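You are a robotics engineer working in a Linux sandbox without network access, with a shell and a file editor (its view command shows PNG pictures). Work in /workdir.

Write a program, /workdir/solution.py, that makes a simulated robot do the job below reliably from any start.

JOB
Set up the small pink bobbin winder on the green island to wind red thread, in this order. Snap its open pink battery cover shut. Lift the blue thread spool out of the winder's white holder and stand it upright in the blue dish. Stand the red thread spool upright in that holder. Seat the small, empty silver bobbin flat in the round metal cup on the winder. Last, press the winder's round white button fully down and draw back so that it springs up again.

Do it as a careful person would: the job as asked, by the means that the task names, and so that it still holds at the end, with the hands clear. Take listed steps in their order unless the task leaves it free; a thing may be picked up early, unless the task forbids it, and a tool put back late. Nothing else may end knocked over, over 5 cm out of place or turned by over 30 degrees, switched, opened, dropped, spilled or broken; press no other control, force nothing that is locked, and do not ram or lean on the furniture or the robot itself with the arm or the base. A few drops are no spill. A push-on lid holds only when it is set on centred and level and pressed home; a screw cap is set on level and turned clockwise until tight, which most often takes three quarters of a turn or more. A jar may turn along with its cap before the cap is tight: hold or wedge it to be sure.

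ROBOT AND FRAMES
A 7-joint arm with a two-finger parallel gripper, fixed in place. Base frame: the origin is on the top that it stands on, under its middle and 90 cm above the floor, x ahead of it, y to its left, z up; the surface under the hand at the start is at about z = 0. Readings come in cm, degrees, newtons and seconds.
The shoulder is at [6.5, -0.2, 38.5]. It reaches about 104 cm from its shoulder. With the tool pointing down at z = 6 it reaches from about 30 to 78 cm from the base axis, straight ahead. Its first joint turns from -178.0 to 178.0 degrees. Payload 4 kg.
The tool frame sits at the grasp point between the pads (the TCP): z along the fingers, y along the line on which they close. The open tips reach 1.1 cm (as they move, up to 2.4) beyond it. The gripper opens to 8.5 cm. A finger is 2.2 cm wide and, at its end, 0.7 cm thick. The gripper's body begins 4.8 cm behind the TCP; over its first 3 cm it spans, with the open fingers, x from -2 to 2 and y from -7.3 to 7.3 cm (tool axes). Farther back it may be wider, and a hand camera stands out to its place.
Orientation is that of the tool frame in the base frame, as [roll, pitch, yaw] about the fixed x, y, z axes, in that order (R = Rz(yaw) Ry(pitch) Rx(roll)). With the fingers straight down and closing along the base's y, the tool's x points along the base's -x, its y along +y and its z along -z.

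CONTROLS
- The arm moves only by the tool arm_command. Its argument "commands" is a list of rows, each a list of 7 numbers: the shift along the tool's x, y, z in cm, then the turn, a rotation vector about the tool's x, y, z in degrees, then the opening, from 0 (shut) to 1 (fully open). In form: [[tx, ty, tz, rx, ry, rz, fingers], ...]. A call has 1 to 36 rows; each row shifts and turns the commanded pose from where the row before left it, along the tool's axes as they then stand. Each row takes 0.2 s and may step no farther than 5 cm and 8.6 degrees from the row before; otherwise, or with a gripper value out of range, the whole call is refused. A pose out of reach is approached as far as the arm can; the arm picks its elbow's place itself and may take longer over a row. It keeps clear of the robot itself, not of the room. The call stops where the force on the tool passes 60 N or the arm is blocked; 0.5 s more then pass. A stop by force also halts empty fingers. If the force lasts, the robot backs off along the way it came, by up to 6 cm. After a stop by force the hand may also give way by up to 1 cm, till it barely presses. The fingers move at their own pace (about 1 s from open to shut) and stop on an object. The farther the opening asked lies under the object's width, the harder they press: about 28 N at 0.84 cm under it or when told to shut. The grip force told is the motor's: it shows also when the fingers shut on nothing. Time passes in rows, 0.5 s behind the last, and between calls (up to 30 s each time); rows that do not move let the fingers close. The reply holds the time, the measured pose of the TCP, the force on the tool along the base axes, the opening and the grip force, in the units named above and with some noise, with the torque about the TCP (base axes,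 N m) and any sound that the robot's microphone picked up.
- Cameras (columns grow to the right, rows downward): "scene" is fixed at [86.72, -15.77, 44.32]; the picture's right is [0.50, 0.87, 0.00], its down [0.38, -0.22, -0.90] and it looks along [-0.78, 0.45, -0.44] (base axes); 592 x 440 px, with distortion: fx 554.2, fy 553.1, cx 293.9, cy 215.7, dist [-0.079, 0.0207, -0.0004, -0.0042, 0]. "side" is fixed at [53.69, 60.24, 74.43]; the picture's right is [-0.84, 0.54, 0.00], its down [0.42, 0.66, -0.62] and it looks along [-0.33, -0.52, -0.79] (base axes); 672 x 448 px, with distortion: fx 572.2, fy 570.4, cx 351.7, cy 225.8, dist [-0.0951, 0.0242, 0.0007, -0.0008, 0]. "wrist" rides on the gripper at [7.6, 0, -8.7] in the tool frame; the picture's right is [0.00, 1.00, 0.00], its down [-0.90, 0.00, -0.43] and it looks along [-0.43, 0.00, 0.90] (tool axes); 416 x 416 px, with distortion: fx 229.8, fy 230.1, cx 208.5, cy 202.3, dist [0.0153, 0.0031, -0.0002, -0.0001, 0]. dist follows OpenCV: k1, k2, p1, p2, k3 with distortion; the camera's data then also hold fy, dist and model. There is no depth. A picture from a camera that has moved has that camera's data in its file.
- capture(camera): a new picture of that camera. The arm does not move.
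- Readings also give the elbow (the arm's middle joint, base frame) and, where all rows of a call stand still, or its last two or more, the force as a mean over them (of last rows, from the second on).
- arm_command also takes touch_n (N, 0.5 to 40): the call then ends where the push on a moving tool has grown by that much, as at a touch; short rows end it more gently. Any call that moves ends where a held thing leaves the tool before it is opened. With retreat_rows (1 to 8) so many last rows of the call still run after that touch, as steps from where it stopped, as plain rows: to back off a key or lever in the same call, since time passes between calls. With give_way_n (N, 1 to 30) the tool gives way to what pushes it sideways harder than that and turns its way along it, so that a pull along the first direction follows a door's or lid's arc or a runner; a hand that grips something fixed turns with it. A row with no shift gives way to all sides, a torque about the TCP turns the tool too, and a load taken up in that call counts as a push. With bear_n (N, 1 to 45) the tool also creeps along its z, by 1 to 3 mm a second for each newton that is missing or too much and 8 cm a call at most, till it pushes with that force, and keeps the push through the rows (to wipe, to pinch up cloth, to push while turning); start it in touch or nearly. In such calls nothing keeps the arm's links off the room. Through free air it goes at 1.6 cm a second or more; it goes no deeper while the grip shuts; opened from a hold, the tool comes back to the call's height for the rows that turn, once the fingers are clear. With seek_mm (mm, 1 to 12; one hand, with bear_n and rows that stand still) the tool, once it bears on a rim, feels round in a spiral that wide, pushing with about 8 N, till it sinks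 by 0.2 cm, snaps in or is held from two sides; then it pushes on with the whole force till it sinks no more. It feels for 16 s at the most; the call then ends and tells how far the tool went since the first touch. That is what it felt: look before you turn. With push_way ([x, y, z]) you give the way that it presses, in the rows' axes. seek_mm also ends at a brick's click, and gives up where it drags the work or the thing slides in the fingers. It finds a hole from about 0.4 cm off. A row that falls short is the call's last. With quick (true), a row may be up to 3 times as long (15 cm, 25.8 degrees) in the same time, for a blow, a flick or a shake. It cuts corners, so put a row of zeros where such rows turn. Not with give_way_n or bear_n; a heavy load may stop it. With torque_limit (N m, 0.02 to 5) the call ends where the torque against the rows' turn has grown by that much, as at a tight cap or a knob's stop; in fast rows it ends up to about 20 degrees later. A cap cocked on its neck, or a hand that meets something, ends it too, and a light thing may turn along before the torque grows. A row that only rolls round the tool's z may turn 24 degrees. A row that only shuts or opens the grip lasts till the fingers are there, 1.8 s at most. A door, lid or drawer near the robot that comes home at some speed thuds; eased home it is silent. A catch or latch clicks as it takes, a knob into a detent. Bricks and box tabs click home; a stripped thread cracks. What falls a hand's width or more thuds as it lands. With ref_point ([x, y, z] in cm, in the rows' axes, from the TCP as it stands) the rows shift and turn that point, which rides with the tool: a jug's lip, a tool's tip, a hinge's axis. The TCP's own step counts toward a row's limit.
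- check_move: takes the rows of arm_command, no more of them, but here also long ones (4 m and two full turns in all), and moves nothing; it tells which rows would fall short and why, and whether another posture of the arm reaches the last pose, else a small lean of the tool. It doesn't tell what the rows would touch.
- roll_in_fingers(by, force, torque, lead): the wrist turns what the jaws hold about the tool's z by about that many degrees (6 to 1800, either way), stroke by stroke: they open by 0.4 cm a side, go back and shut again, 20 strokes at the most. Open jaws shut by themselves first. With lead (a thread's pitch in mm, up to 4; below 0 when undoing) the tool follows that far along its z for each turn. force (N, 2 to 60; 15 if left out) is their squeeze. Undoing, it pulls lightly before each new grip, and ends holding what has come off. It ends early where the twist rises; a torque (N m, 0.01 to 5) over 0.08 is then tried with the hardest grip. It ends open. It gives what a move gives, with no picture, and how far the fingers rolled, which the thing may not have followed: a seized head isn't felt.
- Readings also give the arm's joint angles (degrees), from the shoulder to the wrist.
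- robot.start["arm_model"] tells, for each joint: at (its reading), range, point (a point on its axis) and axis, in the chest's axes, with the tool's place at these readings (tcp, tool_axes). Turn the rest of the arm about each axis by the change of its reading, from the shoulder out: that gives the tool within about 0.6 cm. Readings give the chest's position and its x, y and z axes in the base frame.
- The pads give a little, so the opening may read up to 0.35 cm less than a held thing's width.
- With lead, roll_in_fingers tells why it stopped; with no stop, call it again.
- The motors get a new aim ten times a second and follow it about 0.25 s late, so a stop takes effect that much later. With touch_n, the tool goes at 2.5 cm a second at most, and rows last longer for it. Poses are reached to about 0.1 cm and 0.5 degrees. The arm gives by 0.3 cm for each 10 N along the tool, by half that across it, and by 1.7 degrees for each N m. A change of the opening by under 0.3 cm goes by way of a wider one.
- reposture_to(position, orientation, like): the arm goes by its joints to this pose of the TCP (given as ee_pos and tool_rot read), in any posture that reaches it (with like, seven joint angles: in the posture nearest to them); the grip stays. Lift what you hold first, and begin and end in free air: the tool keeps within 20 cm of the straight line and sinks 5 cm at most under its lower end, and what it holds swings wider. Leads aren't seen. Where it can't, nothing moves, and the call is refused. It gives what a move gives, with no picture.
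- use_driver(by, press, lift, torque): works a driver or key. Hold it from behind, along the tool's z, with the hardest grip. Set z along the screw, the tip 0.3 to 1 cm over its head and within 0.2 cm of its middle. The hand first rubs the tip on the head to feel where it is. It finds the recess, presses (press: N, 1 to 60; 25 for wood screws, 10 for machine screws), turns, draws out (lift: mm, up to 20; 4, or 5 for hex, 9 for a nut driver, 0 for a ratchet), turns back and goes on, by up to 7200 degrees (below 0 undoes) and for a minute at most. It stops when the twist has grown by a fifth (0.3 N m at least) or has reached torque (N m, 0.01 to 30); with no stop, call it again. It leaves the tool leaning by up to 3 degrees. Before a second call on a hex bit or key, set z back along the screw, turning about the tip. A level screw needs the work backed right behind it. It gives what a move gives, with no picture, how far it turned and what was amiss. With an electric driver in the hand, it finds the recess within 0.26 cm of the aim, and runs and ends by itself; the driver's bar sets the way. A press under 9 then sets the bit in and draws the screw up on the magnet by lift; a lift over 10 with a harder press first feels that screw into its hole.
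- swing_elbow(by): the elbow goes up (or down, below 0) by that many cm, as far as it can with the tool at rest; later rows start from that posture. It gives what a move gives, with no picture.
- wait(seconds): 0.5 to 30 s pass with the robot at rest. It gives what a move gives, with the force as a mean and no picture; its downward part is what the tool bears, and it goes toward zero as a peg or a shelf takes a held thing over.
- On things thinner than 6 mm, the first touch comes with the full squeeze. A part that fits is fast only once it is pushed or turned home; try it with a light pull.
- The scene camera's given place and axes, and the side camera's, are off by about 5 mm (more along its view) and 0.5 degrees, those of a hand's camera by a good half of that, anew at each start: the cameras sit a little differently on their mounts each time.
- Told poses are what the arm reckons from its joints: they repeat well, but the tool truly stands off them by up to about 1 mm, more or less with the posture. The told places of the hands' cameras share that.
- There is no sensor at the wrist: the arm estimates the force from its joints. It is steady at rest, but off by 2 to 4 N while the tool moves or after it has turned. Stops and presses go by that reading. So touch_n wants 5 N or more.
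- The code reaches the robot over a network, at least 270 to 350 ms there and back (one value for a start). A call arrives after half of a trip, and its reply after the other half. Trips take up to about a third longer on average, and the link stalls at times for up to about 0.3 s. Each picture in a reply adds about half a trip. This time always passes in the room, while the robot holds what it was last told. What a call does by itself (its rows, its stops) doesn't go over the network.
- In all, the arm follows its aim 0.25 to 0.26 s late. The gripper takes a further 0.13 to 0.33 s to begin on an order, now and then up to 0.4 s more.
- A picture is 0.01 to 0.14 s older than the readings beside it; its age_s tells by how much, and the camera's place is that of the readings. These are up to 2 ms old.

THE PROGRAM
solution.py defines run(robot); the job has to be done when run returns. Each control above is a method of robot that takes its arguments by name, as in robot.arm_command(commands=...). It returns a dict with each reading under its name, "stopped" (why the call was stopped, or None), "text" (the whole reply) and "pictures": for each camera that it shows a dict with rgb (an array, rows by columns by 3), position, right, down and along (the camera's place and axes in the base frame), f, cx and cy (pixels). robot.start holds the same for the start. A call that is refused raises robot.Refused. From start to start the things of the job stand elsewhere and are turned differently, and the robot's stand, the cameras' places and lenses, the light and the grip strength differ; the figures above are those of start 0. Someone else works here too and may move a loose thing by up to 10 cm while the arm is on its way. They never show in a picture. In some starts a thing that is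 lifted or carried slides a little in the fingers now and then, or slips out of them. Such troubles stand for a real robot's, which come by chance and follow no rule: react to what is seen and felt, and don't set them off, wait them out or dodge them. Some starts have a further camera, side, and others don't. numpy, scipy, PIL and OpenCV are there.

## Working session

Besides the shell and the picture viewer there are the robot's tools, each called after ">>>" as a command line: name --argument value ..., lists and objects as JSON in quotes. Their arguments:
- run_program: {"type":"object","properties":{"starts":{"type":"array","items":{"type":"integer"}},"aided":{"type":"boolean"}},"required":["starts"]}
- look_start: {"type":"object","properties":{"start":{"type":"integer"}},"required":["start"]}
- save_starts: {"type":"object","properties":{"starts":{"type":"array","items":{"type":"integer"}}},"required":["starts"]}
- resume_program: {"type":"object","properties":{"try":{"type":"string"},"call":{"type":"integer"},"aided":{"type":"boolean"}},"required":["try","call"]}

Start 0 reads:
t: 0.0
ee_pos: [17.28, 39.29, 26.73]
tool_rot: [-180.0, 0.0, -180.0]
wrist_force: [0.0, 0.0, 0.0]
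wrist_torque: [0.0, 0.0, 0.0]
opening: 8.51
grasp_force: 0.1
joint angles: [66.4, 23.3, -10.0, 105.5, 5.0, 51.6, 101.3]
elbow: [13.09, 14.98, 77.19]
chest position: [0.01, 0.0, 38.48]
chest axes: [[1.0, 0.0, 0.0], [0.0, 1.0, 0.0], [0.0, 0.0, 1.0]]
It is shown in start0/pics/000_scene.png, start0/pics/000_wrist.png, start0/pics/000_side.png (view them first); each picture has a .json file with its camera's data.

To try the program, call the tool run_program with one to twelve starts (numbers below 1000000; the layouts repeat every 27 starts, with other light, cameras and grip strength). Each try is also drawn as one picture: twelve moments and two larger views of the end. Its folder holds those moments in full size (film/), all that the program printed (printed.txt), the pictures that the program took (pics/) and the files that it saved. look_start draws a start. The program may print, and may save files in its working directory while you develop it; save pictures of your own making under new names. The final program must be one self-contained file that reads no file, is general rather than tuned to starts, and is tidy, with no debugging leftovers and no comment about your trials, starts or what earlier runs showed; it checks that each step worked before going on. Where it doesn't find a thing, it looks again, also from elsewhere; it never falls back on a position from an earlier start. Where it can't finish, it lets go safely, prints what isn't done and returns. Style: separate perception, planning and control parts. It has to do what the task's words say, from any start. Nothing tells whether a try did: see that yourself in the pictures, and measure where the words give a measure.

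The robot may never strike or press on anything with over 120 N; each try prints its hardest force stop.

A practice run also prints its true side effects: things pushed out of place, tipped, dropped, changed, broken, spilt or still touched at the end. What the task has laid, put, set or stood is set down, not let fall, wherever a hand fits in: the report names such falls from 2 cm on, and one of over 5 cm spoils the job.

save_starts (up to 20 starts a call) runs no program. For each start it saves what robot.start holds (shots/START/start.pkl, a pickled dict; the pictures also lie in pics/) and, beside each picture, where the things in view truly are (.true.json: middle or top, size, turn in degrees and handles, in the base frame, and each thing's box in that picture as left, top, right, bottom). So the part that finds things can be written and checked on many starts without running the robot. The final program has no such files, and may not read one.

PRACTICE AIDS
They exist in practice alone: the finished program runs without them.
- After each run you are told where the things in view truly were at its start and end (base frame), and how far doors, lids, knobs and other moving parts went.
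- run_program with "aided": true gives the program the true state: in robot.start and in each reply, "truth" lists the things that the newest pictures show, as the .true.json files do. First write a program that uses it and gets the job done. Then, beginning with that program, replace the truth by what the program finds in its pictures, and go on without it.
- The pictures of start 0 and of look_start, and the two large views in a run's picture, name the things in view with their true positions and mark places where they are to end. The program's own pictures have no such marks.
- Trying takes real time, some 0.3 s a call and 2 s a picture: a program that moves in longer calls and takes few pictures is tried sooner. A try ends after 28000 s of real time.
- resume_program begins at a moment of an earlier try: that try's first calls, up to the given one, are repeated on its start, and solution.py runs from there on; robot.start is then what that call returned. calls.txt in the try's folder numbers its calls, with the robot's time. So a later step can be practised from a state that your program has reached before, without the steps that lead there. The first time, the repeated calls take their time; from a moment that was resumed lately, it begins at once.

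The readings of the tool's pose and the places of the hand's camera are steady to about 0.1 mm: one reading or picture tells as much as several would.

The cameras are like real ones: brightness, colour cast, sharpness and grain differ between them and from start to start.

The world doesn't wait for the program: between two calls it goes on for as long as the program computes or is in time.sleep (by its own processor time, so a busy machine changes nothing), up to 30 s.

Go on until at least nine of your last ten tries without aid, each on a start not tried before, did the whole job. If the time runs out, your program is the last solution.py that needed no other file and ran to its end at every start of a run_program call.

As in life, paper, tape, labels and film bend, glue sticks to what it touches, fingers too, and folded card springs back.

```bash
cd /workdir; ls -laR . | head -50; cat start0/pics/*.json; nproc; free -g; python3 -c "import cv2, scipy, numpy; print(cv2.__version__, scipy.__version__, numpy.__version__)"; pip list 2>/dev/null
```

```text
.:
total 16
drwxr-xr-x  4 agent agent 4096 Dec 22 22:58 .
drwxr-xr-x 22 root  root  4096 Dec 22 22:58 ..
drwxr-xr-x  2 agent agent 4096 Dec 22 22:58 pics
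drwxr-xr-x  3 agent agent 4096 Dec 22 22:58 start0

./pics:
total 8
drwxr-xr-x 2 agent agent 4096 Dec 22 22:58 .
drwxr-xr-x 4 agent agent 4096 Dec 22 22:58 ..

./start0:
total 12
drwxr-xr-x 3 agent agent 4096 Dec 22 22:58 .
drwxr-xr-x 4 agent agent 4096 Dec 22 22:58 ..
drwxr-xr-x 2 agent agent 4096 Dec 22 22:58 pics

./start0/pics:
total 1180
drwxr-xr-x 2 agent agent   4096 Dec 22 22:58 .
drwxr-xr-x 3 agent agent   4096 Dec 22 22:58 ..
-rw-r--r-- 1 agent agent    274 Jan  1  1970 000_scene.json
-rw-r--r-- 1 agent agent 409112 Jan  1  1970 000_scene.png
-rw-r--r-- 1 agent agent    272 Jan  1  1970 000_side.json
-rw-r--r-- 1 agent agent 501108 Jan  1  1970 000_side.png
-rw-r--r-- 1 agent agent    269 Jan  1  1970 000_wrist.json
-rw-r--r-- 1 agent agent 271607 Jan  1  1970 000_wrist.png
{"position": [86.72, -15.77, 44.32], "right": [0.5004, 0.8658, 0.0], "down": [0.3769, -0.2178, -0.9003], "along": [-0.7795, 0.4505, -0.4353], "f": 554.2, "cx": 293.9, "cy": 215.7, "fy": 553.1, "dist": [-0.079, 0.0207, -0.0004, -0.0042, 0], "model": "radial", "age_s": 0.111}{"position": [53.69, 60.24, 74.43], "right": [-0.8413, 0.5406, 0.0], "down": [0.425, 0.6615, -0.6179], "along": [-0.334, -0.5198, -0.7863], "f": 572.2, "cx": 351.7, "cy": 225.8, "fy": 570.4, "dist": [-0.0951, 0.0242, 0.0007, -0.0008, 0], "model": "radial", "age_s": 0.114}{"position": [9.68, 39.24, 35.44], "right": [0.0005, 1.0, -0.0013], "down": [0.903, 0.0001, 0.4296], "along": [0.4296, -0.0013, -0.903], "f": 229.8, "cx": 208.5, "cy": 202.3, "fy": 230.1, "dist": [0.0153, 0.0031, -0.0002, -0.0001, 0], "model": "radial", "age_s": 0.053}2
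               total        used        free      shared  buff/cache   available
Mem:               3           0           3           0           0           3
Swap:              0           0           0
4.12.0 1.16.1 2.3.5
```

View /workdir/start0/pics/000_scene.png

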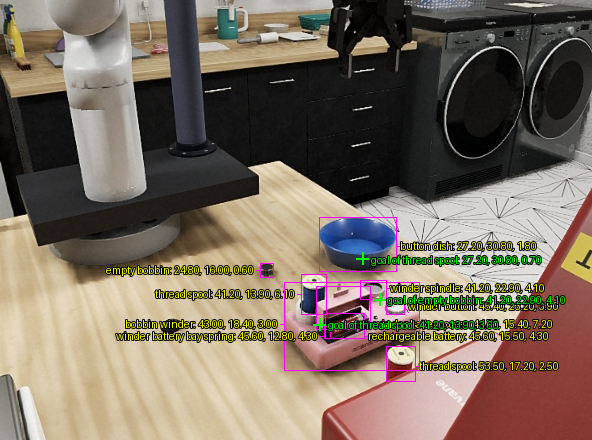

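View /workdir/start0/pics/000_wrist.png

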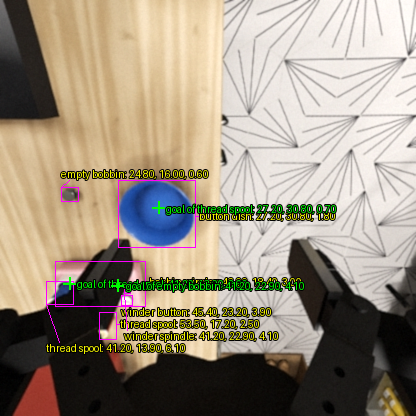

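View /workdir/start0/pics/000_side.png

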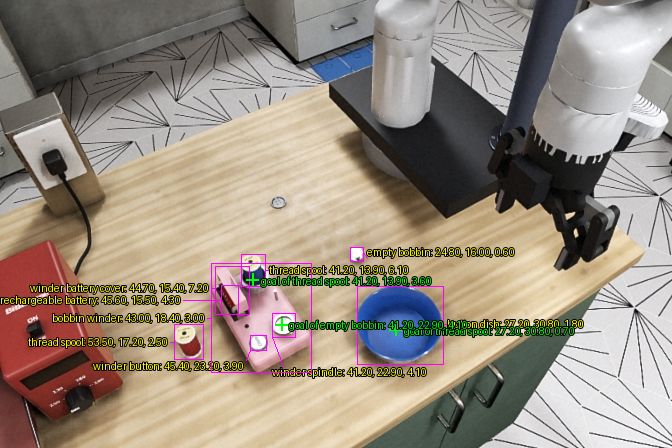

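>>> save_starts --starts '[0,1,2,3,4,5,6,7,8,9,10,11,12,13]'

```text
shots/0: start.pkl, pics/000_scene.true.json, pics/000_wrist.true.json, pics/000_side.true.json
shots/1: start.pkl, pics/000_scene.true.json, pics/000_wrist.true.json, pics/000_side.true.json
shots/2: start.pkl, pics/000_scene.true.json, pics/000_wrist.true.json, pics/000_side.true.json
shots/3: start.pkl, pics/000_scene.true.json, pics/000_wrist.true.json, pics/000_side.true.json
shots/4: start.pkl, pics/000_scene.true.json, pics/000_wrist.true.json, pics/000_side.true.json
shots/5: start.pkl, pics/000_scene.true.json, pics/000_wrist.true.json, pics/000_side.true.json
shots/6: start.pkl, pics/000_scene.true.json, pics/000_wrist.true.json, pics/000_side.true.json
shots/7: start.pkl, pics/000_scene.true.json, pics/000_wrist.true.json, pics/000_side.true.json
shots/8: start.pkl, pics/000_scene.true.json, pics/000_wrist.true.json, pics/000_side.true.json
shots/9: start.pkl, pics/000_scene.true.json, pics/000_wrist.true.json, pics/000_side.true.json
shots/10: start.pkl, pics/000_scene.true.json, pics/000_wrist.true.json, pics/000_side.true.json
shots/11: start.pkl, pics/000_scene.true.json, pics/000_wrist.true.json, pics/000_side.true.json
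shots/12: start.pkl, pics/000_scene.true.json, pics/000_wrist.true.json, pics/000_side.true.json
shots/13: start.pkl, pics/000_scene.true.json, pics/000_wrist.true.json, pics/000_side.true.json
```

```bash
cd /workdir; ls shots/0 shots/0/pics; cat shots/0/pics/000_scene.true.json; echo; cat shots/0/pics/000_side.true.json; echo; python3 -c "
import pickle
s=pickle.load(open('shots/0/start.pkl','rb'))
for k,v in s.items():
    if k=='pictures':
        for c,p in v.items(): print(c,{a:(b if a!='rgb' else b.shape) for a,b in p.items()})
    else: print(k,repr(v))
"
```

```text
shots/0:
pics
start.pkl

shots/0/pics:
000_scene.json
000_scene.png
000_scene.true.json
000_side.json
000_side.png
000_side.true.json
000_wrist.json
000_wrist.png
000_wrist.true.json
{"time_s": 0.0, "things": [{"name": "winder battery cover", "centre": [44.7, 15.4, 7.2], "handles": [[44.6, 15.4, 8.3]], "moves": "turns", "axis": [0.0, -1.0, 0.0], "pivot": [44.4, 15.4, 5.3], "now": 90.0, "shut_open": [0.0, 90.0], "box": [316, 286, 370, 329]}, {"name": "thread spool", "centre": [41.2, 13.9, 6.1], "size": [2.9, 2.8, 5.0], "yaw": 0.0, "tilt": 0, "foot_top_z": [3.6, 8.6], "box": [301, 274, 326, 314]}, {"name": "button dish", "centre": [27.2, 30.8, 1.8], "size": [12.0, 11.4, 3.6], "yaw": 161.0, "tilt": 0, "foot_top_z": [0.0, 3.6], "box": [319, 217, 396, 271]}, {"name": "thread spool", "centre": [53.5, 17.2, 2.5], "size": [2.9, 2.8, 5.0], "yaw": 162.0, "tilt": 0, "foot_top_z": [0.0, 5.0], "box": [386, 346, 415, 381]}, {"name": "winder spool holder", "top": [41.2, 13.9, 3.6], "size": [3.4, 3.4], "yaw": 90.0}, {"name": "empty bobbin", "centre": [24.8, 16.0, 0.6], "size": [2.0, 2.0, 1.2], "yaw": 166.0, "tilt": 0, "foot_top_z": [0.0, 1.2], "box": [260, 263, 273, 277]}, {"name": "inside of the winder spindle",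 "top": [41.2, 22.9, 4.1], "size": [2.4, 2.4], "yaw": 90.0}, {"name": "winder button", "centre": [45.4, 23.2, 3.9], "handles": [[45.4, 23.2, 4.1]], "moves": "slides", "axis": [0.0, 0.0, -1.0], "now": -0.0, "shut_open": [0.0, 0.3], "box": [386, 301, 404, 314]}, {"name": "winder spindle", "centre": [41.2, 22.9, 4.1], "moves": "turns", "axis": [0.0, 0.0, 1.0], "pivot": [41.2, 22.9, 4.0], "now": 0.0, "shut_open": [0.0, 360.0], "box": [360, 280, 386, 299]}, {"name": "bobbin winder", "centre": [43.0, 18.4, 3.0], "size": [15.0, 9.0, 6.0], "yaw": 90.0, "tilt": 0, "foot_top_z": [0.0, 6.0], "box": [284, 282, 419, 370]}, {"name": "rechargeable battery", "centre": [45.6, 15.5, 4.3], "size": [5.0, 1.3, 1.3], "yaw": 90.0, "tilt": 0, "foot_top_z": [3.7, 5.0], "box": [325, 313, 364, 338]}, {"name": "winder battery bay spring", "centre": [45.6, 12.8, 4.3], "moves": "slides", "axis": [0.0, -1.0, 0.0], "now": 0.17, "shut_open": [0.0, 0.3], "box": [324, 326, 330, 338]}]}
{"time_s": 0.0, "things": [{"name": "winder battery cover", "centre": [44.7, 15.4, 7.2], "handles": [[44.6, 15.4, 8.3]], "moves": "turns", "axis": [0.0, -1.0, 0.0], "pivot": [44.4, 15.4, 5.3], "now": 90.0, "shut_open": [0.0, 90.0], "box": [215, 266, 249, 314]}, {"name": "thread spool", "centre": [41.2, 13.9, 6.1], "size": [2.9, 2.8, 5.0], "yaw": 0.0, "tilt": 0, "foot_top_z": [3.6, 8.6], "box": [241, 254, 265, 286]}, {"name": "button dish", "centre": [27.2, 30.8, 1.8], "size": [12.0, 11.4, 3.6], "yaw": 161.0, "tilt": 0, "foot_top_z": [0.0, 3.6], "box": [357, 286, 443, 364]}, {"name": "thread spool", "centre": [53.5, 17.2, 2.5], "size": [2.9, 2.8, 5.0], "yaw": 162.0, "tilt": 0, "foot_top_z": [0.0, 5.0], "box": [174, 324, 203, 359]}, {"name": "winder spool holder", "top": [41.2, 13.9, 3.6], "size": [3.4, 3.4], "yaw": 90.0}, {"name":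 "empty bobbin", "centre": [24.8, 16.0, 0.6], "size": [2.0, 2.0, 1.2], "yaw": 166.0, "tilt": 0, "foot_top_z": [0.0, 1.2], "box": [350, 247, 363, 261]}, {"name": "inside of the winder spindle", "top": [41.2, 22.9, 4.1], "size": [2.4, 2.4], "yaw": 90.0}, {"name": "winder button", "centre": [45.4, 23.2, 3.9], "handles": [[45.4, 23.2, 4.1]], "moves": "slides", "axis": [0.0, 0.0, -1.0], "now": -0.0, "shut_open": [0.0, 0.3], "box": [250, 335, 266, 350]}, {"name": "winder spindle", "centre": [41.2, 22.9, 4.1], "moves": "turns", "axis": [0.0, 0.0, 1.0], "pivot": [41.2, 22.9, 4.0], "now": 0.0, "shut_open": [0.0, 360.0], "box": [272, 313, 295, 337]}, {"name": "bobbin winder", "centre": [43.0, 18.4, 3.0], "size": [15.0, 9.0, 6.0], "yaw": 90.0, "tilt": 0, "foot_top_z": [0.0, 6.0], "box": [211, 263, 311, 372]}, {"name": "rechargeable battery", "centre": [45.6, 15.5, 4.3], "size": [5.0, 1.3, 1.3], "yaw": 90.0, "tilt": 0, "foot_top_z": [3.7, 5.0], "box": [221, 285, 238, 314]}, {"name": "winder battery bay spring", "centre": [45.6, 12.8, 4.3], "moves": "slides", "axis": [0.0, -1.0, 0.0], "now": 0.17, "shut_open": [0.0, 0.3]}]}
stopped None
text 't: 0.0\nee_pos: [17.28, 39.29, 26.73]\ntool_rot: [-180.0, 0.0, -180.0]\nwrist_force: [0.0, 0.0, 0.0]\nwrist_torque: [0.0, 0.0, 0.0]\nopening: 8.51\ngrasp_force: 0.1\njoint angles: [66.4, 23.3, -10.0, 105.5, 5.0, 51.6, 101.3]\nelbow: [13.09, 14.98, 77.19]\nchest position: [0.01, 0.0, 38.48]\nchest axes: [[1.0, 0.0, 0.0], [0.0, 1.0, 0.0], [0.0, 0.0, 1.0]]'
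t 0.0
ee_pos [17.28, 39.29, 26.73]
tool_rot [-180.0, 0.0, -180.0]
wrist_force [0.0, 0.0, 0.0]
wrist_torque [0.0, 0.0, 0.0]
opening 8.51
grasp_force 0.1
joint angles [66.4, 23.3, -10.0, 105.5, 5.0, 51.6, 101.3]
elbow [13.09, 14.98, 77.19]
chest position [0.01, 0.0, 38.48]
chest axes [[1.0, 0.0, 0.0], [0.0, 1.0, 0.0], [0.0, 0.0, 1.0]]
scene {'position': array([ 86.72, -15.77,  44.32]), 'right': array([0.5004, 0.8658, 0.    ]), 'down': array([ 0.3769, -0.2178, -0.9003]), 'along': array([-0.7795,  0.4505, -0.4353]), 'f': 554.2, 'cx': 293.9, 'cy': 215.7, 'fy': 553.1, 'dist': array([-0.079 ,  0.0207, -0.0004, -0.0042,  0.    ]), 'model': 'radial', 'age_s': 0.111, 'rgb': (440, 592, 3)}
wrist {'position': array([ 9.68, 39.24, 35.44]), 'right': array([ 5.0e-04,  1.0e+00, -1.3e-03]), 'down': array([9.030e-01, 1.000e-04, 4.296e-01]), 'along': array([ 0.4296, -0.0013, -0.903 ]), 'f': 229.8, 'cx': 208.5, 'cy': 202.3, 'fy': 230.1, 'dist': array([ 0.0153,  0.0031, -0.0002, -0.0001,  0.    ]), 'model': 'radial', 'age_s': 0.053, 'rgb': (416, 416, 3)}
side {'position': array([53.69, 60.24, 74.43]), 'right': array([-0.8413,  0.5406,  0.    ]), 'down': array([ 0.425 ,  0.6615, -0.6179]), 'along': array([-0.334 , -0.5198, -0.7863]), 'f': 572.2, 'cx': 351.7, 'cy': 225.8, 'fy': 570.4, 'dist': array([-0.0951,  0.0242,  0.0007, -0.0008,  0.    ]), 'model': 'radial', 'age_s': 0.114, 'rgb': (448, 672, 3)}
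arm_model {'at': [66.41, 23.33, -10.0, 105.5, 5.05, 51.58, 101.26], 'range': [[-175.0, 175.0], [-126.0, 126.0], [-175.0, 175.0], [2.0, 145.0], [-175.0, 175.0], [-117.0, 117.0], [-175.0, 175.0]], 'point': [[6.0, 0.0, -12.83], [6.49, -0.22, 0.0], [10.41, 7.16, 19.32], [13.13, 14.96, 38.68], [15.7, 31.13, 25.78], [17.3, 39.28, 19.2], [17.29, 39.29, 2.45]], 'axis': [[0.0, 0.0, 1.0], [-0.9165, 0.4001, 0.0], [-0.1584, -0.3629, -0.9183], [-0.9663, 0.2479, 0.0688], [-0.153, -0.7686, 0.6212], [-0.9808, 0.1951, -0.0002], [-0.0003, -0.0002, 1.0]], 'slides': [False, False, False, False, False, False, False], 'tcp': [17.3, 39.29, -11.75], 'tool_axes': [[-1.0, -0.0001, -0.0003], [-0.0001, 1.0, 0.0002], [0.0003, 0.0002, -1.0]]}
```

>>> save_starts --starts '[14,15,16,17,18,19,20,21,22,23,24,25,26]'

```text
shots/14: start.pkl, pics/000_scene.true.json, pics/000_wrist.true.json, pics/000_side.true.json
shots/15: start.pkl, pics/000_scene.true.json, pics/000_wrist.true.json, pics/000_side.true.json
shots/16: start.pkl, pics/000_scene.true.json, pics/000_wrist.true.json, pics/000_side.true.json
shots/17: start.pkl, pics/000_scene.true.json, pics/000_wrist.true.json, pics/000_side.true.json
shots/18: start.pkl, pics/000_scene.true.json, pics/000_wrist.true.json, pics/000_side.true.json
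shots/19: start.pkl, pics/000_scene.true.json, pics/000_wrist.true.json, pics/000_side.true.json
shots/20: start.pkl, pics/000_scene.true.json, pics/000_wrist.true.json, pics/000_side.true.json
shots/21: start.pkl, pics/000_scene.true.json, pics/000_wrist.true.json, pics/000_side.true.json
shots/22: start.pkl, pics/000_scene.true.json, pics/000_wrist.true.json, pics/000_side.true.json
shots/23: start.pkl, pics/000_scene.true.json, pics/000_wrist.true.json, pics/000_side.true.json
shots/24: start.pkl, pics/000_scene.true.json, pics/000_wrist.true.json, pics/000_side.true.json
shots/25: start.pkl, pics/000_scene.true.json, pics/000_wrist.true.json, pics/000_side.true.json
shots/26: start.pkl, pics/000_scene.true.json, pics/000_wrist.true.json, pics/000_side.true.json
```

```bash
cd /workdir; mkdir -p dev; cat > dev/summ.py <<'E'
import pickle,json,glob,numpy as np
for i in range(27):
    s=pickle.load(open(f'shots/{i}/start.pkl','rb'))
    T={}
    for f in glob.glob(f'shots/{i}/pics/*.true.json'):
        for t in json.load(open(f))['things']:
            n=t['name']
            if n=='thread spool': n+= ' b' if t['centre'][2]>4 else ' r'
            T[n]=t
    print(i,s['ee_pos'],s['tool_rot'],list(s['pictures']), [ (list(p['position'].round())) for p in s['pictures'].values()][0])
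    print('   ',' | '.join(f"{n}:{T[n].get('centre',T[n].get('top'))} {T[n].get('yaw',T[n].get('now'))} {T[n].get('size','')}" for n in ['bobbin winder','button dish','thread spool r','empty bobbin','winder battery cover'] if n in T))
    print('    other', [n for n in T if n not in ['bobbin winder','button dish','thread spool r','empty bobbin','winder battery cover','thread spool b','winder spool holder','inside of the winder spindle','winder button','winder spindle','rechargeable battery','winder battery bay spring']])
E
python3 dev/summ.py | sed 's/np.float64//g'
python3 - <<'E'
from PIL import Image
import os
for cam in ['scene','side','wrist']:
  for k in range(3):
    W=Image.new('RGB',(3*672,3*448))
    for j in range(9):
        f=f'/workdir/shots/{k*9+j}/pics/000_{cam}.png'
        if os.path.exists(f): W.paste(Image.open(f),((j%3)*672,(j//3)*448))
    W.save(f'/workdir/dev/m_{cam}{k}.png')
E
```

```text
0 [17.28, 39.29, 26.73] [-180.0, 0.0, -180.0] ['scene', 'wrist', 'side'] [(87.0), (-16.0), (44.0)]
    bobbin winder:[43.0, 18.4, 3.0] 90.0 [15.0, 9.0, 6.0] | button dish:[27.2, 30.8, 1.8] 161.0 [12.0, 11.4, 3.6] | thread spool r:[53.5, 17.2, 2.5] 162.0 [2.9, 2.8, 5.0] | empty bobbin:[24.8, 16.0, 0.6] 166.0 [2.0, 2.0, 1.2] | winder battery cover:[44.7, 15.4, 7.2] 90.0 
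    other []
1 [58.24, -6.23, 27.48] [-179.9, 0.0, 180.0] ['scene', 'wrist', 'side'] [(23.0), (-76.0), (48.0)]
    bobbin winder:[43.0, 0.1, 3.0] 90.0 [15.0, 9.0, 6.0] | button dish:[49.8, 25.1, 1.8] -41.0 [12.0, 11.4, 3.6] | thread spool r:[53.1, -27.5, 2.5] -167.0 [2.9, 2.8, 5.0] | empty bobbin:[37.9, 19.4, 0.6] 53.0 [2.0, 2.0, 1.2] | winder battery cover:[44.7, -2.9, 7.2] 90.0 
    other ['heat press switch', 'heat press plug', 'heat press cord', 'heat press dial', 'heat press lid']
2 [40.68, 38.92, 29.02] [179.9, 0.1, 180.0] ['scene', 'wrist', 'side'] [(-1.0), (76.0), (45.0)]
    button dish:[39.0, 22.9, 1.8] -54.0 [12.0, 11.4, 3.6] | thread spool r:[33.9, 4.8, 2.5] 109.0 [2.9, 2.8, 5.0] | empty bobbin:[46.5, 10.8, 0.6] -113.0 [2.0, 2.0, 1.2] | winder battery cover:[44.7, -6.5, 7.2] 90.0 
    other ['heat press switch', 'heat press dial']
3 [40.98, 12.84, 34.89] [-180.0, 0.0, 179.9] ['scene', 'wrist', 'side'] [(15.0), (74.0), (37.0)]
    bobbin winder:[38.3, 4.0, 3.0] 90.0 [15.0, 9.0, 6.0] | button dish:[34.2, 20.2, 1.8] 100.0 [12.0, 11.4, 3.6] | thread spool r:[40.8, -14.7, 2.5] -26.0 [2.9, 2.8, 5.0] | empty bobbin:[52.6, 8.8, 0.6] 81.0 [2.0, 2.0, 1.2] | winder battery cover:[40.0, 1.0, 7.2] 90.0 
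    other ['heat press switch', 'heat press dial']
4 [53.78, 7.96, 31.07] [180.0, 0.1, -180.0] ['scene', 'wrist', 'side'] [(2.0), (77.0), (42.0)]
    bobbin winder:[43.0, 3.0, 3.0] 90.0 [15.0, 9.0, 6.0] | button dish:[52.9, 27.0, 1.8] -10.0 [12.0, 11.4, 3.6] | thread spool r:[58.4, 2.1, 2.5] -119.0 [2.9, 2.8, 5.0] | empty bobbin:[58.5, 15.0, 0.6] -157.0 [2.0, 2.0, 1.2] | winder battery cover:[44.7, 0.0, 7.2] 90.0 
    other ['heat press switch', 'heat press dial', 'heat press plug', 'heat press lid', 'heat press cord']
5 [53.15, 11.3, 26.95] [180.0, 0.0, -179.9] ['scene', 'wrist', 'side'] [(106.0), (22.0), (43.0)]
    button dish:[52.5, -16.0, 1.8] -150.0 [12.0, 11.4, 3.6] | thread spool r:[22.7, -23.4, 2.5] -145.0 [2.9, 2.8, 5.0] | empty bobbin:[44.1, 4.6, 0.6] -37.0 [2.0, 2.0, 1.2] | winder battery cover:[35.2, -28.0, 7.2] 90.0 
    other []
6 [51.29, -17.92, 35.35] [180.0, 0.0, 180.0] ['scene', 'wrist', 'side'] [(-4.0), (71.0), (30.0)]
    bobbin winder:[43.0, -0.3, 3.0] 90.0 [15.0, 9.0, 6.0] | button dish:[52.8, 20.8, 1.8] -160.0 [12.0, 11.4, 3.6] | thread spool r:[23.8, -22.0, 2.5] 162.0 [2.9, 2.8, 5.0] | empty bobbin:[31.2, 12.9, 0.6] -65.0 [2.0, 2.0, 1.2] | winder battery cover:[44.7, -3.3, 7.2] 90.0 
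    other ['heat press plug', 'heat press switch', 'heat press cord', 'heat press lid', 'coat button']
7 [43.27, 32.83, 35.02] [-180.0, 0.0, -180.0] ['scene', 'wrist', 'side'] [(-30.0), (59.0), (42.0)]
    bobbin winder:[44.6, 16.3, 3.0] 135.0 [15.0, 9.0, 6.0] | button dish:[21.6, 26.8, 1.8] 52.0 [12.0, 11.4, 3.6] | thread spool r:[41.6, -16.3, 2.5] -62.0 [2.9, 2.8, 5.0] | empty bobbin:[31.4, 45.4, 0.6] -67.0 [2.0, 2.0, 1.2] | winder battery cover:[47.9, 15.3, 7.2] 90.0 
    other ['heat press switch', 'heat press dial', 'heat press lid', 'heat press plug', 'heat press']
8 [31.13, 44.56, 30.75] [-180.0, -0.1, 179.8] ['scene', 'wrist', 'side'] [(-8.0), (83.0), (32.0)]
    bobbin winder:[31.3, 14.0, 3.0] 90.0 [15.0, 9.0, 6.0] | button dish:[51.2, 13.6, 1.8] 103.0 [12.0, 11.4, 3.6] | thread spool r:[40.6, -5.7, 2.5] 91.0 [2.9, 2.8, 5.0] | empty bobbin:[20.1, 30.6, 0.6] 146.0 [2.0, 2.0, 1.2] | winder battery cover:[33.0, 11.0, 7.2] 90.0 
    other []
9 [7.24, 42.23, 29.46] [179.9, 0.1, 179.9] ['scene', 'wrist', 'side'] [(-22.0), (82.0), (43.0)]
    bobbin winder:[33.8, 27.0, 3.0] 135.0 [15.0, 9.0, 6.0] | button dish:[27.4, 43.3, 1.8] 45.0 [12.0, 11.4, 3.6] | thread spool r:[31.4, -5.1, 2.5] -155.0 [2.9, 2.8, 5.0] | empty bobbin:[10.3, 29.1, 0.6] 101.0 [2.0, 2.0, 1.2] | winder battery cover:[37.1, 26.1, 7.2] 90.0 
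    other []
10 [14.67, -41.66, 30.13] [180.0, 0.0, -180.0] ['scene', 'wrist', 'side'] [(79.0), (3.0), (31.0)]
    bobbin winder:[14.3, -43.0, 3.0] 0.0 [15.0, 9.0, 6.0] | button dish:[30.3, -50.0, 1.8] -90.0 [12.0, 11.4, 3.6] | thread spool r:[10.1, -31.4, 2.5] -158.0 [2.9, 2.8, 5.0] | empty bobbin:[15.1, -23.4, 0.6] 157.0 [2.0, 2.0, 1.2] | winder battery cover:[11.3, -44.7, 7.2] 90.0 
    other ['heat press switch', 'heat press dial', 'coat button', 'heat press plug']
11 [54.81, 26.2, 30.32] [-180.0, 0.0, -180.0] ['scene', 'wrist', 'side'] [(47.0), (-54.0), (46.0)]
    bobbin winder:[34.6, 9.0, 3.0] 90.0 [15.0, 9.0, 6.0] | button dish:[33.0, 28.4, 1.8] -87.0 [12.0, 11.4, 3.6] | thread spool r:[36.9, -6.6, 2.5] 166.0 [2.9, 2.8, 5.0] | empty bobbin:[25.7, 18.3, 0.6] -90.0 [2.0, 2.0, 1.2] | winder battery cover:[36.3, 6.0, 7.2] 90.0 
    other ['heat press switch', 'heat press dial', 'heat press lid', 'heat press']
12 [34.56, 31.32, 33.42] [180.0, 0.0, 180.0] ['scene', 'wrist', 'side'] [(42.0), (77.0), (48.0)]
    button dish:[47.8, 15.7, 1.8] 156.0 [12.0, 11.4, 3.6] | thread spool r:[54.7, -19.6, 2.5] -122.0 [2.9, 2.8, 5.0] | empty bobbin:[36.0, 8.3, 0.6] -139.0 [2.0, 2.0, 1.2] | winder battery cover:[44.7, -5.4, 7.2] 90.0 
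    other ['heat press switch']
13 [40.74, -21.11, 30.47] [-179.9, 0.0, -179.9] ['scene', 'wrist', 'side'] [(59.0), (74.0), (49.0)]
    bobbin winder:[47.9, 4.0, 3.0] 90.0 [15.0, 9.0, 6.0] | button dish:[49.9, 25.1, 1.8] 89.0 [12.0, 11.4, 3.6] | thread spool r:[37.2, -30.3, 2.5] 66.0 [2.9, 2.8, 5.0] | empty bobbin:[31.0, 21.5, 0.6] -136.0 [2.0, 2.0, 1.2] | winder battery cover:[49.6, 1.0, 7.2] 90.0 
    other ['heat press plug', 'coat button', 'heat press cord', 'heat press switch']
14 [53.5, -9.36, 26.81] [180.0, 0.0, -180.0] ['scene', 'wrist', 'side'] [(64.0), (-53.0), (46.0)]
    bobbin winder:[43.0, -0.9, 3.0] 90.0 [15.0, 9.0, 6.0] | button dish:[36.4, 19.9, 1.8] -161.0 [12.0, 11.4, 3.6] | thread spool r:[32.3, -0.2, 2.5] -12.0 [2.9, 2.8, 5.0] | empty bobbin:[14.7, 28.5, 0.6] -1.0 [2.0, 2.0, 1.2] | winder battery cover:[44.7, -3.9, 7.2] 90.0 
    other ['heat press plug', 'heat press switch', 'heat press cord', 'heat press dial', 'heat press lid']
15 [53.73, 8.11, 27.92] [-179.9, 0.0, -180.0] ['scene', 'wrist', 'side'] [(22.0), (97.0), (34.0)]
    bobbin winder:[32.9, 14.0, 3.0] 90.0 [15.0, 9.0, 6.0] | button dish:[54.6, 15.1, 1.8] -111.0 [12.0, 11.4, 3.6] | thread spool r:[44.5, 3.6, 2.5] -60.0 [2.9, 2.8, 5.0] | empty bobbin:[10.1, 36.8, 0.6] -33.0 [2.0, 2.0, 1.2] | winder battery cover:[34.6, 11.0, 7.2] 90.0 
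    other ['heat press switch', 'heat press plug', 'heat press dial', 'heat press cord', 'heat press lid']
16 [53.16, -11.1, 36.15] [179.9, -0.1, 180.0] ['scene', 'wrist', 'side'] [(-9.0), (70.0), (34.0)]
    bobbin winder:[43.0, -5.7, 3.0] 90.0 [15.0, 9.0, 6.0] | button dish:[50.2, 22.8, 1.8] 22.0 [12.0, 11.4, 3.6] | thread spool r:[31.4, -7.9, 2.5] -106.0 [2.9, 2.8, 5.0] | empty bobbin:[38.4, 10.4, 0.6] 114.0 [2.0, 2.0, 1.2] | winder battery cover:[44.7, -8.7, 7.2] 90.0 
    other ['heat press plug', 'heat press switch', 'heat press cord', 'heat press lid', 'heat press dial']
17 [6.82, -42.15, 33.04] [180.0, 0.0, -180.0] ['scene', 'wrist', 'side'] [(-38.0), (-70.0), (37.0)]
    bobbin winder:[18.0, -35.7, 3.0] 45.0 [15.0, 9.0, 6.0] | button dish:[36.4, -18.7, 1.8] 146.0 [12.0, 11.4, 3.6] | thread spool r:[8.1, -44.5, 2.5] -70.0 [2.9, 2.8, 5.0] | empty bobbin:[0.0, -26.3, 0.6] 102.0 [2.0, 2.0, 1.2] | winder battery cover:[17.1, -39.0, 7.2] 90.0 
    other ['heat press plug', 'coat button', 'heat press cord', 'heat press switch']
18 [38.73, 41.26, 28.78] [-180.0, 0.0, 180.0] ['scene', 'wrist', 'side'] [(-32.0), (96.0), (63.0)]
    bobbin winder:[51.4, 9.4, 3.0] 135.0 [15.0, 9.0, 6.0] | button dish:[25.0, 24.7, 1.8] -67.0 [12.0, 11.4, 3.6] | thread spool r:[68.2, 7.6, 2.5] 124.0 [2.9, 2.8, 5.0] | empty bobbin:[44.7, 35.6, 0.6] -157.0 [2.0, 2.0, 1.2] | winder battery cover:[54.7, 8.5, 7.2] 90.0 
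    other ['heat press switch', 'heat press dial', 'heat press lid', 'heat press']
19 [54.25, 3.3, 28.83] [180.0, 0.0, -180.0] ['scene', 'wrist', 'side'] [(6.0), (112.0), (42.0)]
    bobbin winder:[30.6, 9.0, 3.0] 90.0 [15.0, 9.0, 6.0] | button dish:[46.1, 6.2, 1.8] 129.0 [12.0, 11.4, 3.6] | thread spool r:[44.6, -11.9, 2.5] -36.0 [2.9, 2.8, 5.0] | empty bobbin:[27.8, 29.6, 0.6] 173.0 [2.0, 2.0, 1.2] | winder battery cover:[32.3, 6.0, 7.2] 90.0 
    other ['heat press switch', 'heat press plug', 'heat press dial', 'heat press cord', 'heat press lid', 'heat press']
20 [35.27, 12.89, 32.55] [180.0, -0.1, 180.0] ['scene', 'wrist', 'side'] [(-49.0), (67.0), (37.0)]
    bobbin winder:[29.8, 31.0, 3.0] 135.0 [15.0, 9.0, 6.0] | button dish:[29.1, 65.8, 1.8] -39.0 [12.0, 11.4, 3.6] | thread spool r:[46.3, 3.0, 2.5] 57.0 [2.9, 2.8, 5.0] | empty bobbin:[13.4, 23.0, 0.6] 40.0 [2.0, 2.0, 1.2] | winder battery cover:[33.2, 30.0, 7.2] 90.0 
    other ['coat button', 'heat press plug', 'heat press cord', 'heat press switch']
21 [54.17, -3.38, 29.91] [-180.0, 0.0, -180.0] ['scene', 'wrist', 'side'] [(28.0), (82.0), (48.0)]
    bobbin winder:[43.0, -0.6, 3.0] 90.0 [15.0, 9.0, 6.0] | button dish:[30.4, 26.0, 1.8] -13.0 [12.0, 11.4, 3.6] | thread spool r:[55.9, -20.5, 2.5] -58.0 [2.9, 2.8, 5.0] | empty bobbin:[49.1, 13.4, 0.6] 111.0 [2.0, 2.0, 1.2] | winder battery cover:[44.7, -3.6, 7.2] 90.0 
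    other ['heat press switch', 'heat press plug', 'heat press dial', 'heat press cord', 'heat press lid']
22 [16.12, -47.36, 34.52] [180.0, 0.0, -179.9] ['scene', 'wrist', 'side'] [(89.0), (-39.0), (34.0)]
    bobbin winder:[7.2, -38.0, 3.0] 0.0 [15.0, 9.0, 6.0] | button dish:[26.0, -42.3, 1.8] 94.0 [12.0, 11.4, 3.6] | thread spool r:[0.6, -28.7, 2.5] 37.0 [2.9, 2.8, 5.0] | empty bobbin:[34.8, -12.6, 0.6] 22.0 [2.0, 2.0, 1.2] | winder battery cover:[4.2, -39.7, 7.2] 90.0 
    other ['heat press switch', 'heat press dial', 'heat press lid', 'heat press plug', 'heat press cord']
23 [56.31, 14.95, 28.43] [-180.0, 0.0, -180.0] ['scene', 'wrist', 'side'] [(87.0), (50.0), (40.0)]
    bobbin winder:[43.0, -7.7, 3.0] 90.0 [15.0, 9.0, 6.0] | button dish:[52.1, 8.2, 1.8] -167.0 [12.0, 11.4, 3.6] | thread spool r:[49.4, -18.7, 2.5] 51.0 [2.9, 2.8, 5.0] | empty bobbin:[30.3, 11.1, 0.6] -92.0 [2.0, 2.0, 1.2] | winder battery cover:[44.7, -10.7, 7.2] 90.0 
    other ['heat press switch', 'heat press dial', 'heat press lid', 'heat press', 'heat press plug']
24 [21.78, -41.98, 33.83] [180.0, 0.0, 179.9] ['scene', 'wrist', 'side'] [(86.0), (-24.0), (44.0)]
    bobbin winder:[9.0, -48.3, 3.0] 0.0 [15.0, 9.0, 6.0] | button dish:[29.0, -57.4, 1.8] -107.0 [12.0, 11.4, 3.6] | thread spool r:[3.6, -26.3, 2.5] 119.0 [2.9, 2.8, 5.0] | empty bobbin:[15.8, -30.8, 0.6] -106.0 [2.0, 2.0, 1.2] | winder battery cover:[6.0, -50.0, 7.2] 90.0 
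    other ['heat press switch', 'heat press dial']
25 [-0.44, -54.3, 31.93] [-180.0, 0.1, -180.0] ['scene', 'wrist', 'side'] [(94.0), (13.0), (33.0)]
    button dish:[43.1, -8.4, 1.8] 25.0 [12.0, 11.4, 3.6] | thread spool r:[16.3, -25.2, 2.5] 71.0 [2.9, 2.8, 5.0] | empty bobbin:[18.0, -20.2, 0.6] 148.0 [2.0, 2.0, 1.2] | winder battery cover:[28.0, -35.2, 7.2] 90.0 
    other ['heat press plug', 'coat button', 'heat press cord']
26 [52.28, -14.81, 35.19] [180.0, 0.0, 180.0] ['scene', 'wrist', 'side'] [(-0.0), (100.0), (45.0)]
    bobbin winder:[48.9, -11.0, 3.0] 90.0 [15.0, 9.0, 6.0] | button dish:[40.0, 9.1, 1.8] 5.0 [12.0, 11.4, 3.6] | thread spool r:[25.4, -20.2, 2.5] 177.0 [2.9, 2.8, 5.0] | empty bobbin:[59.6, 13.4, 0.6] -178.0 [2.0, 2.0, 1.2] | winder battery cover:[50.6, -14.0, 7.2] 90.0 
    other ['heat press switch', 'heat press plug', 'heat press dial', 'heat press lid', 'heat press cord']
```

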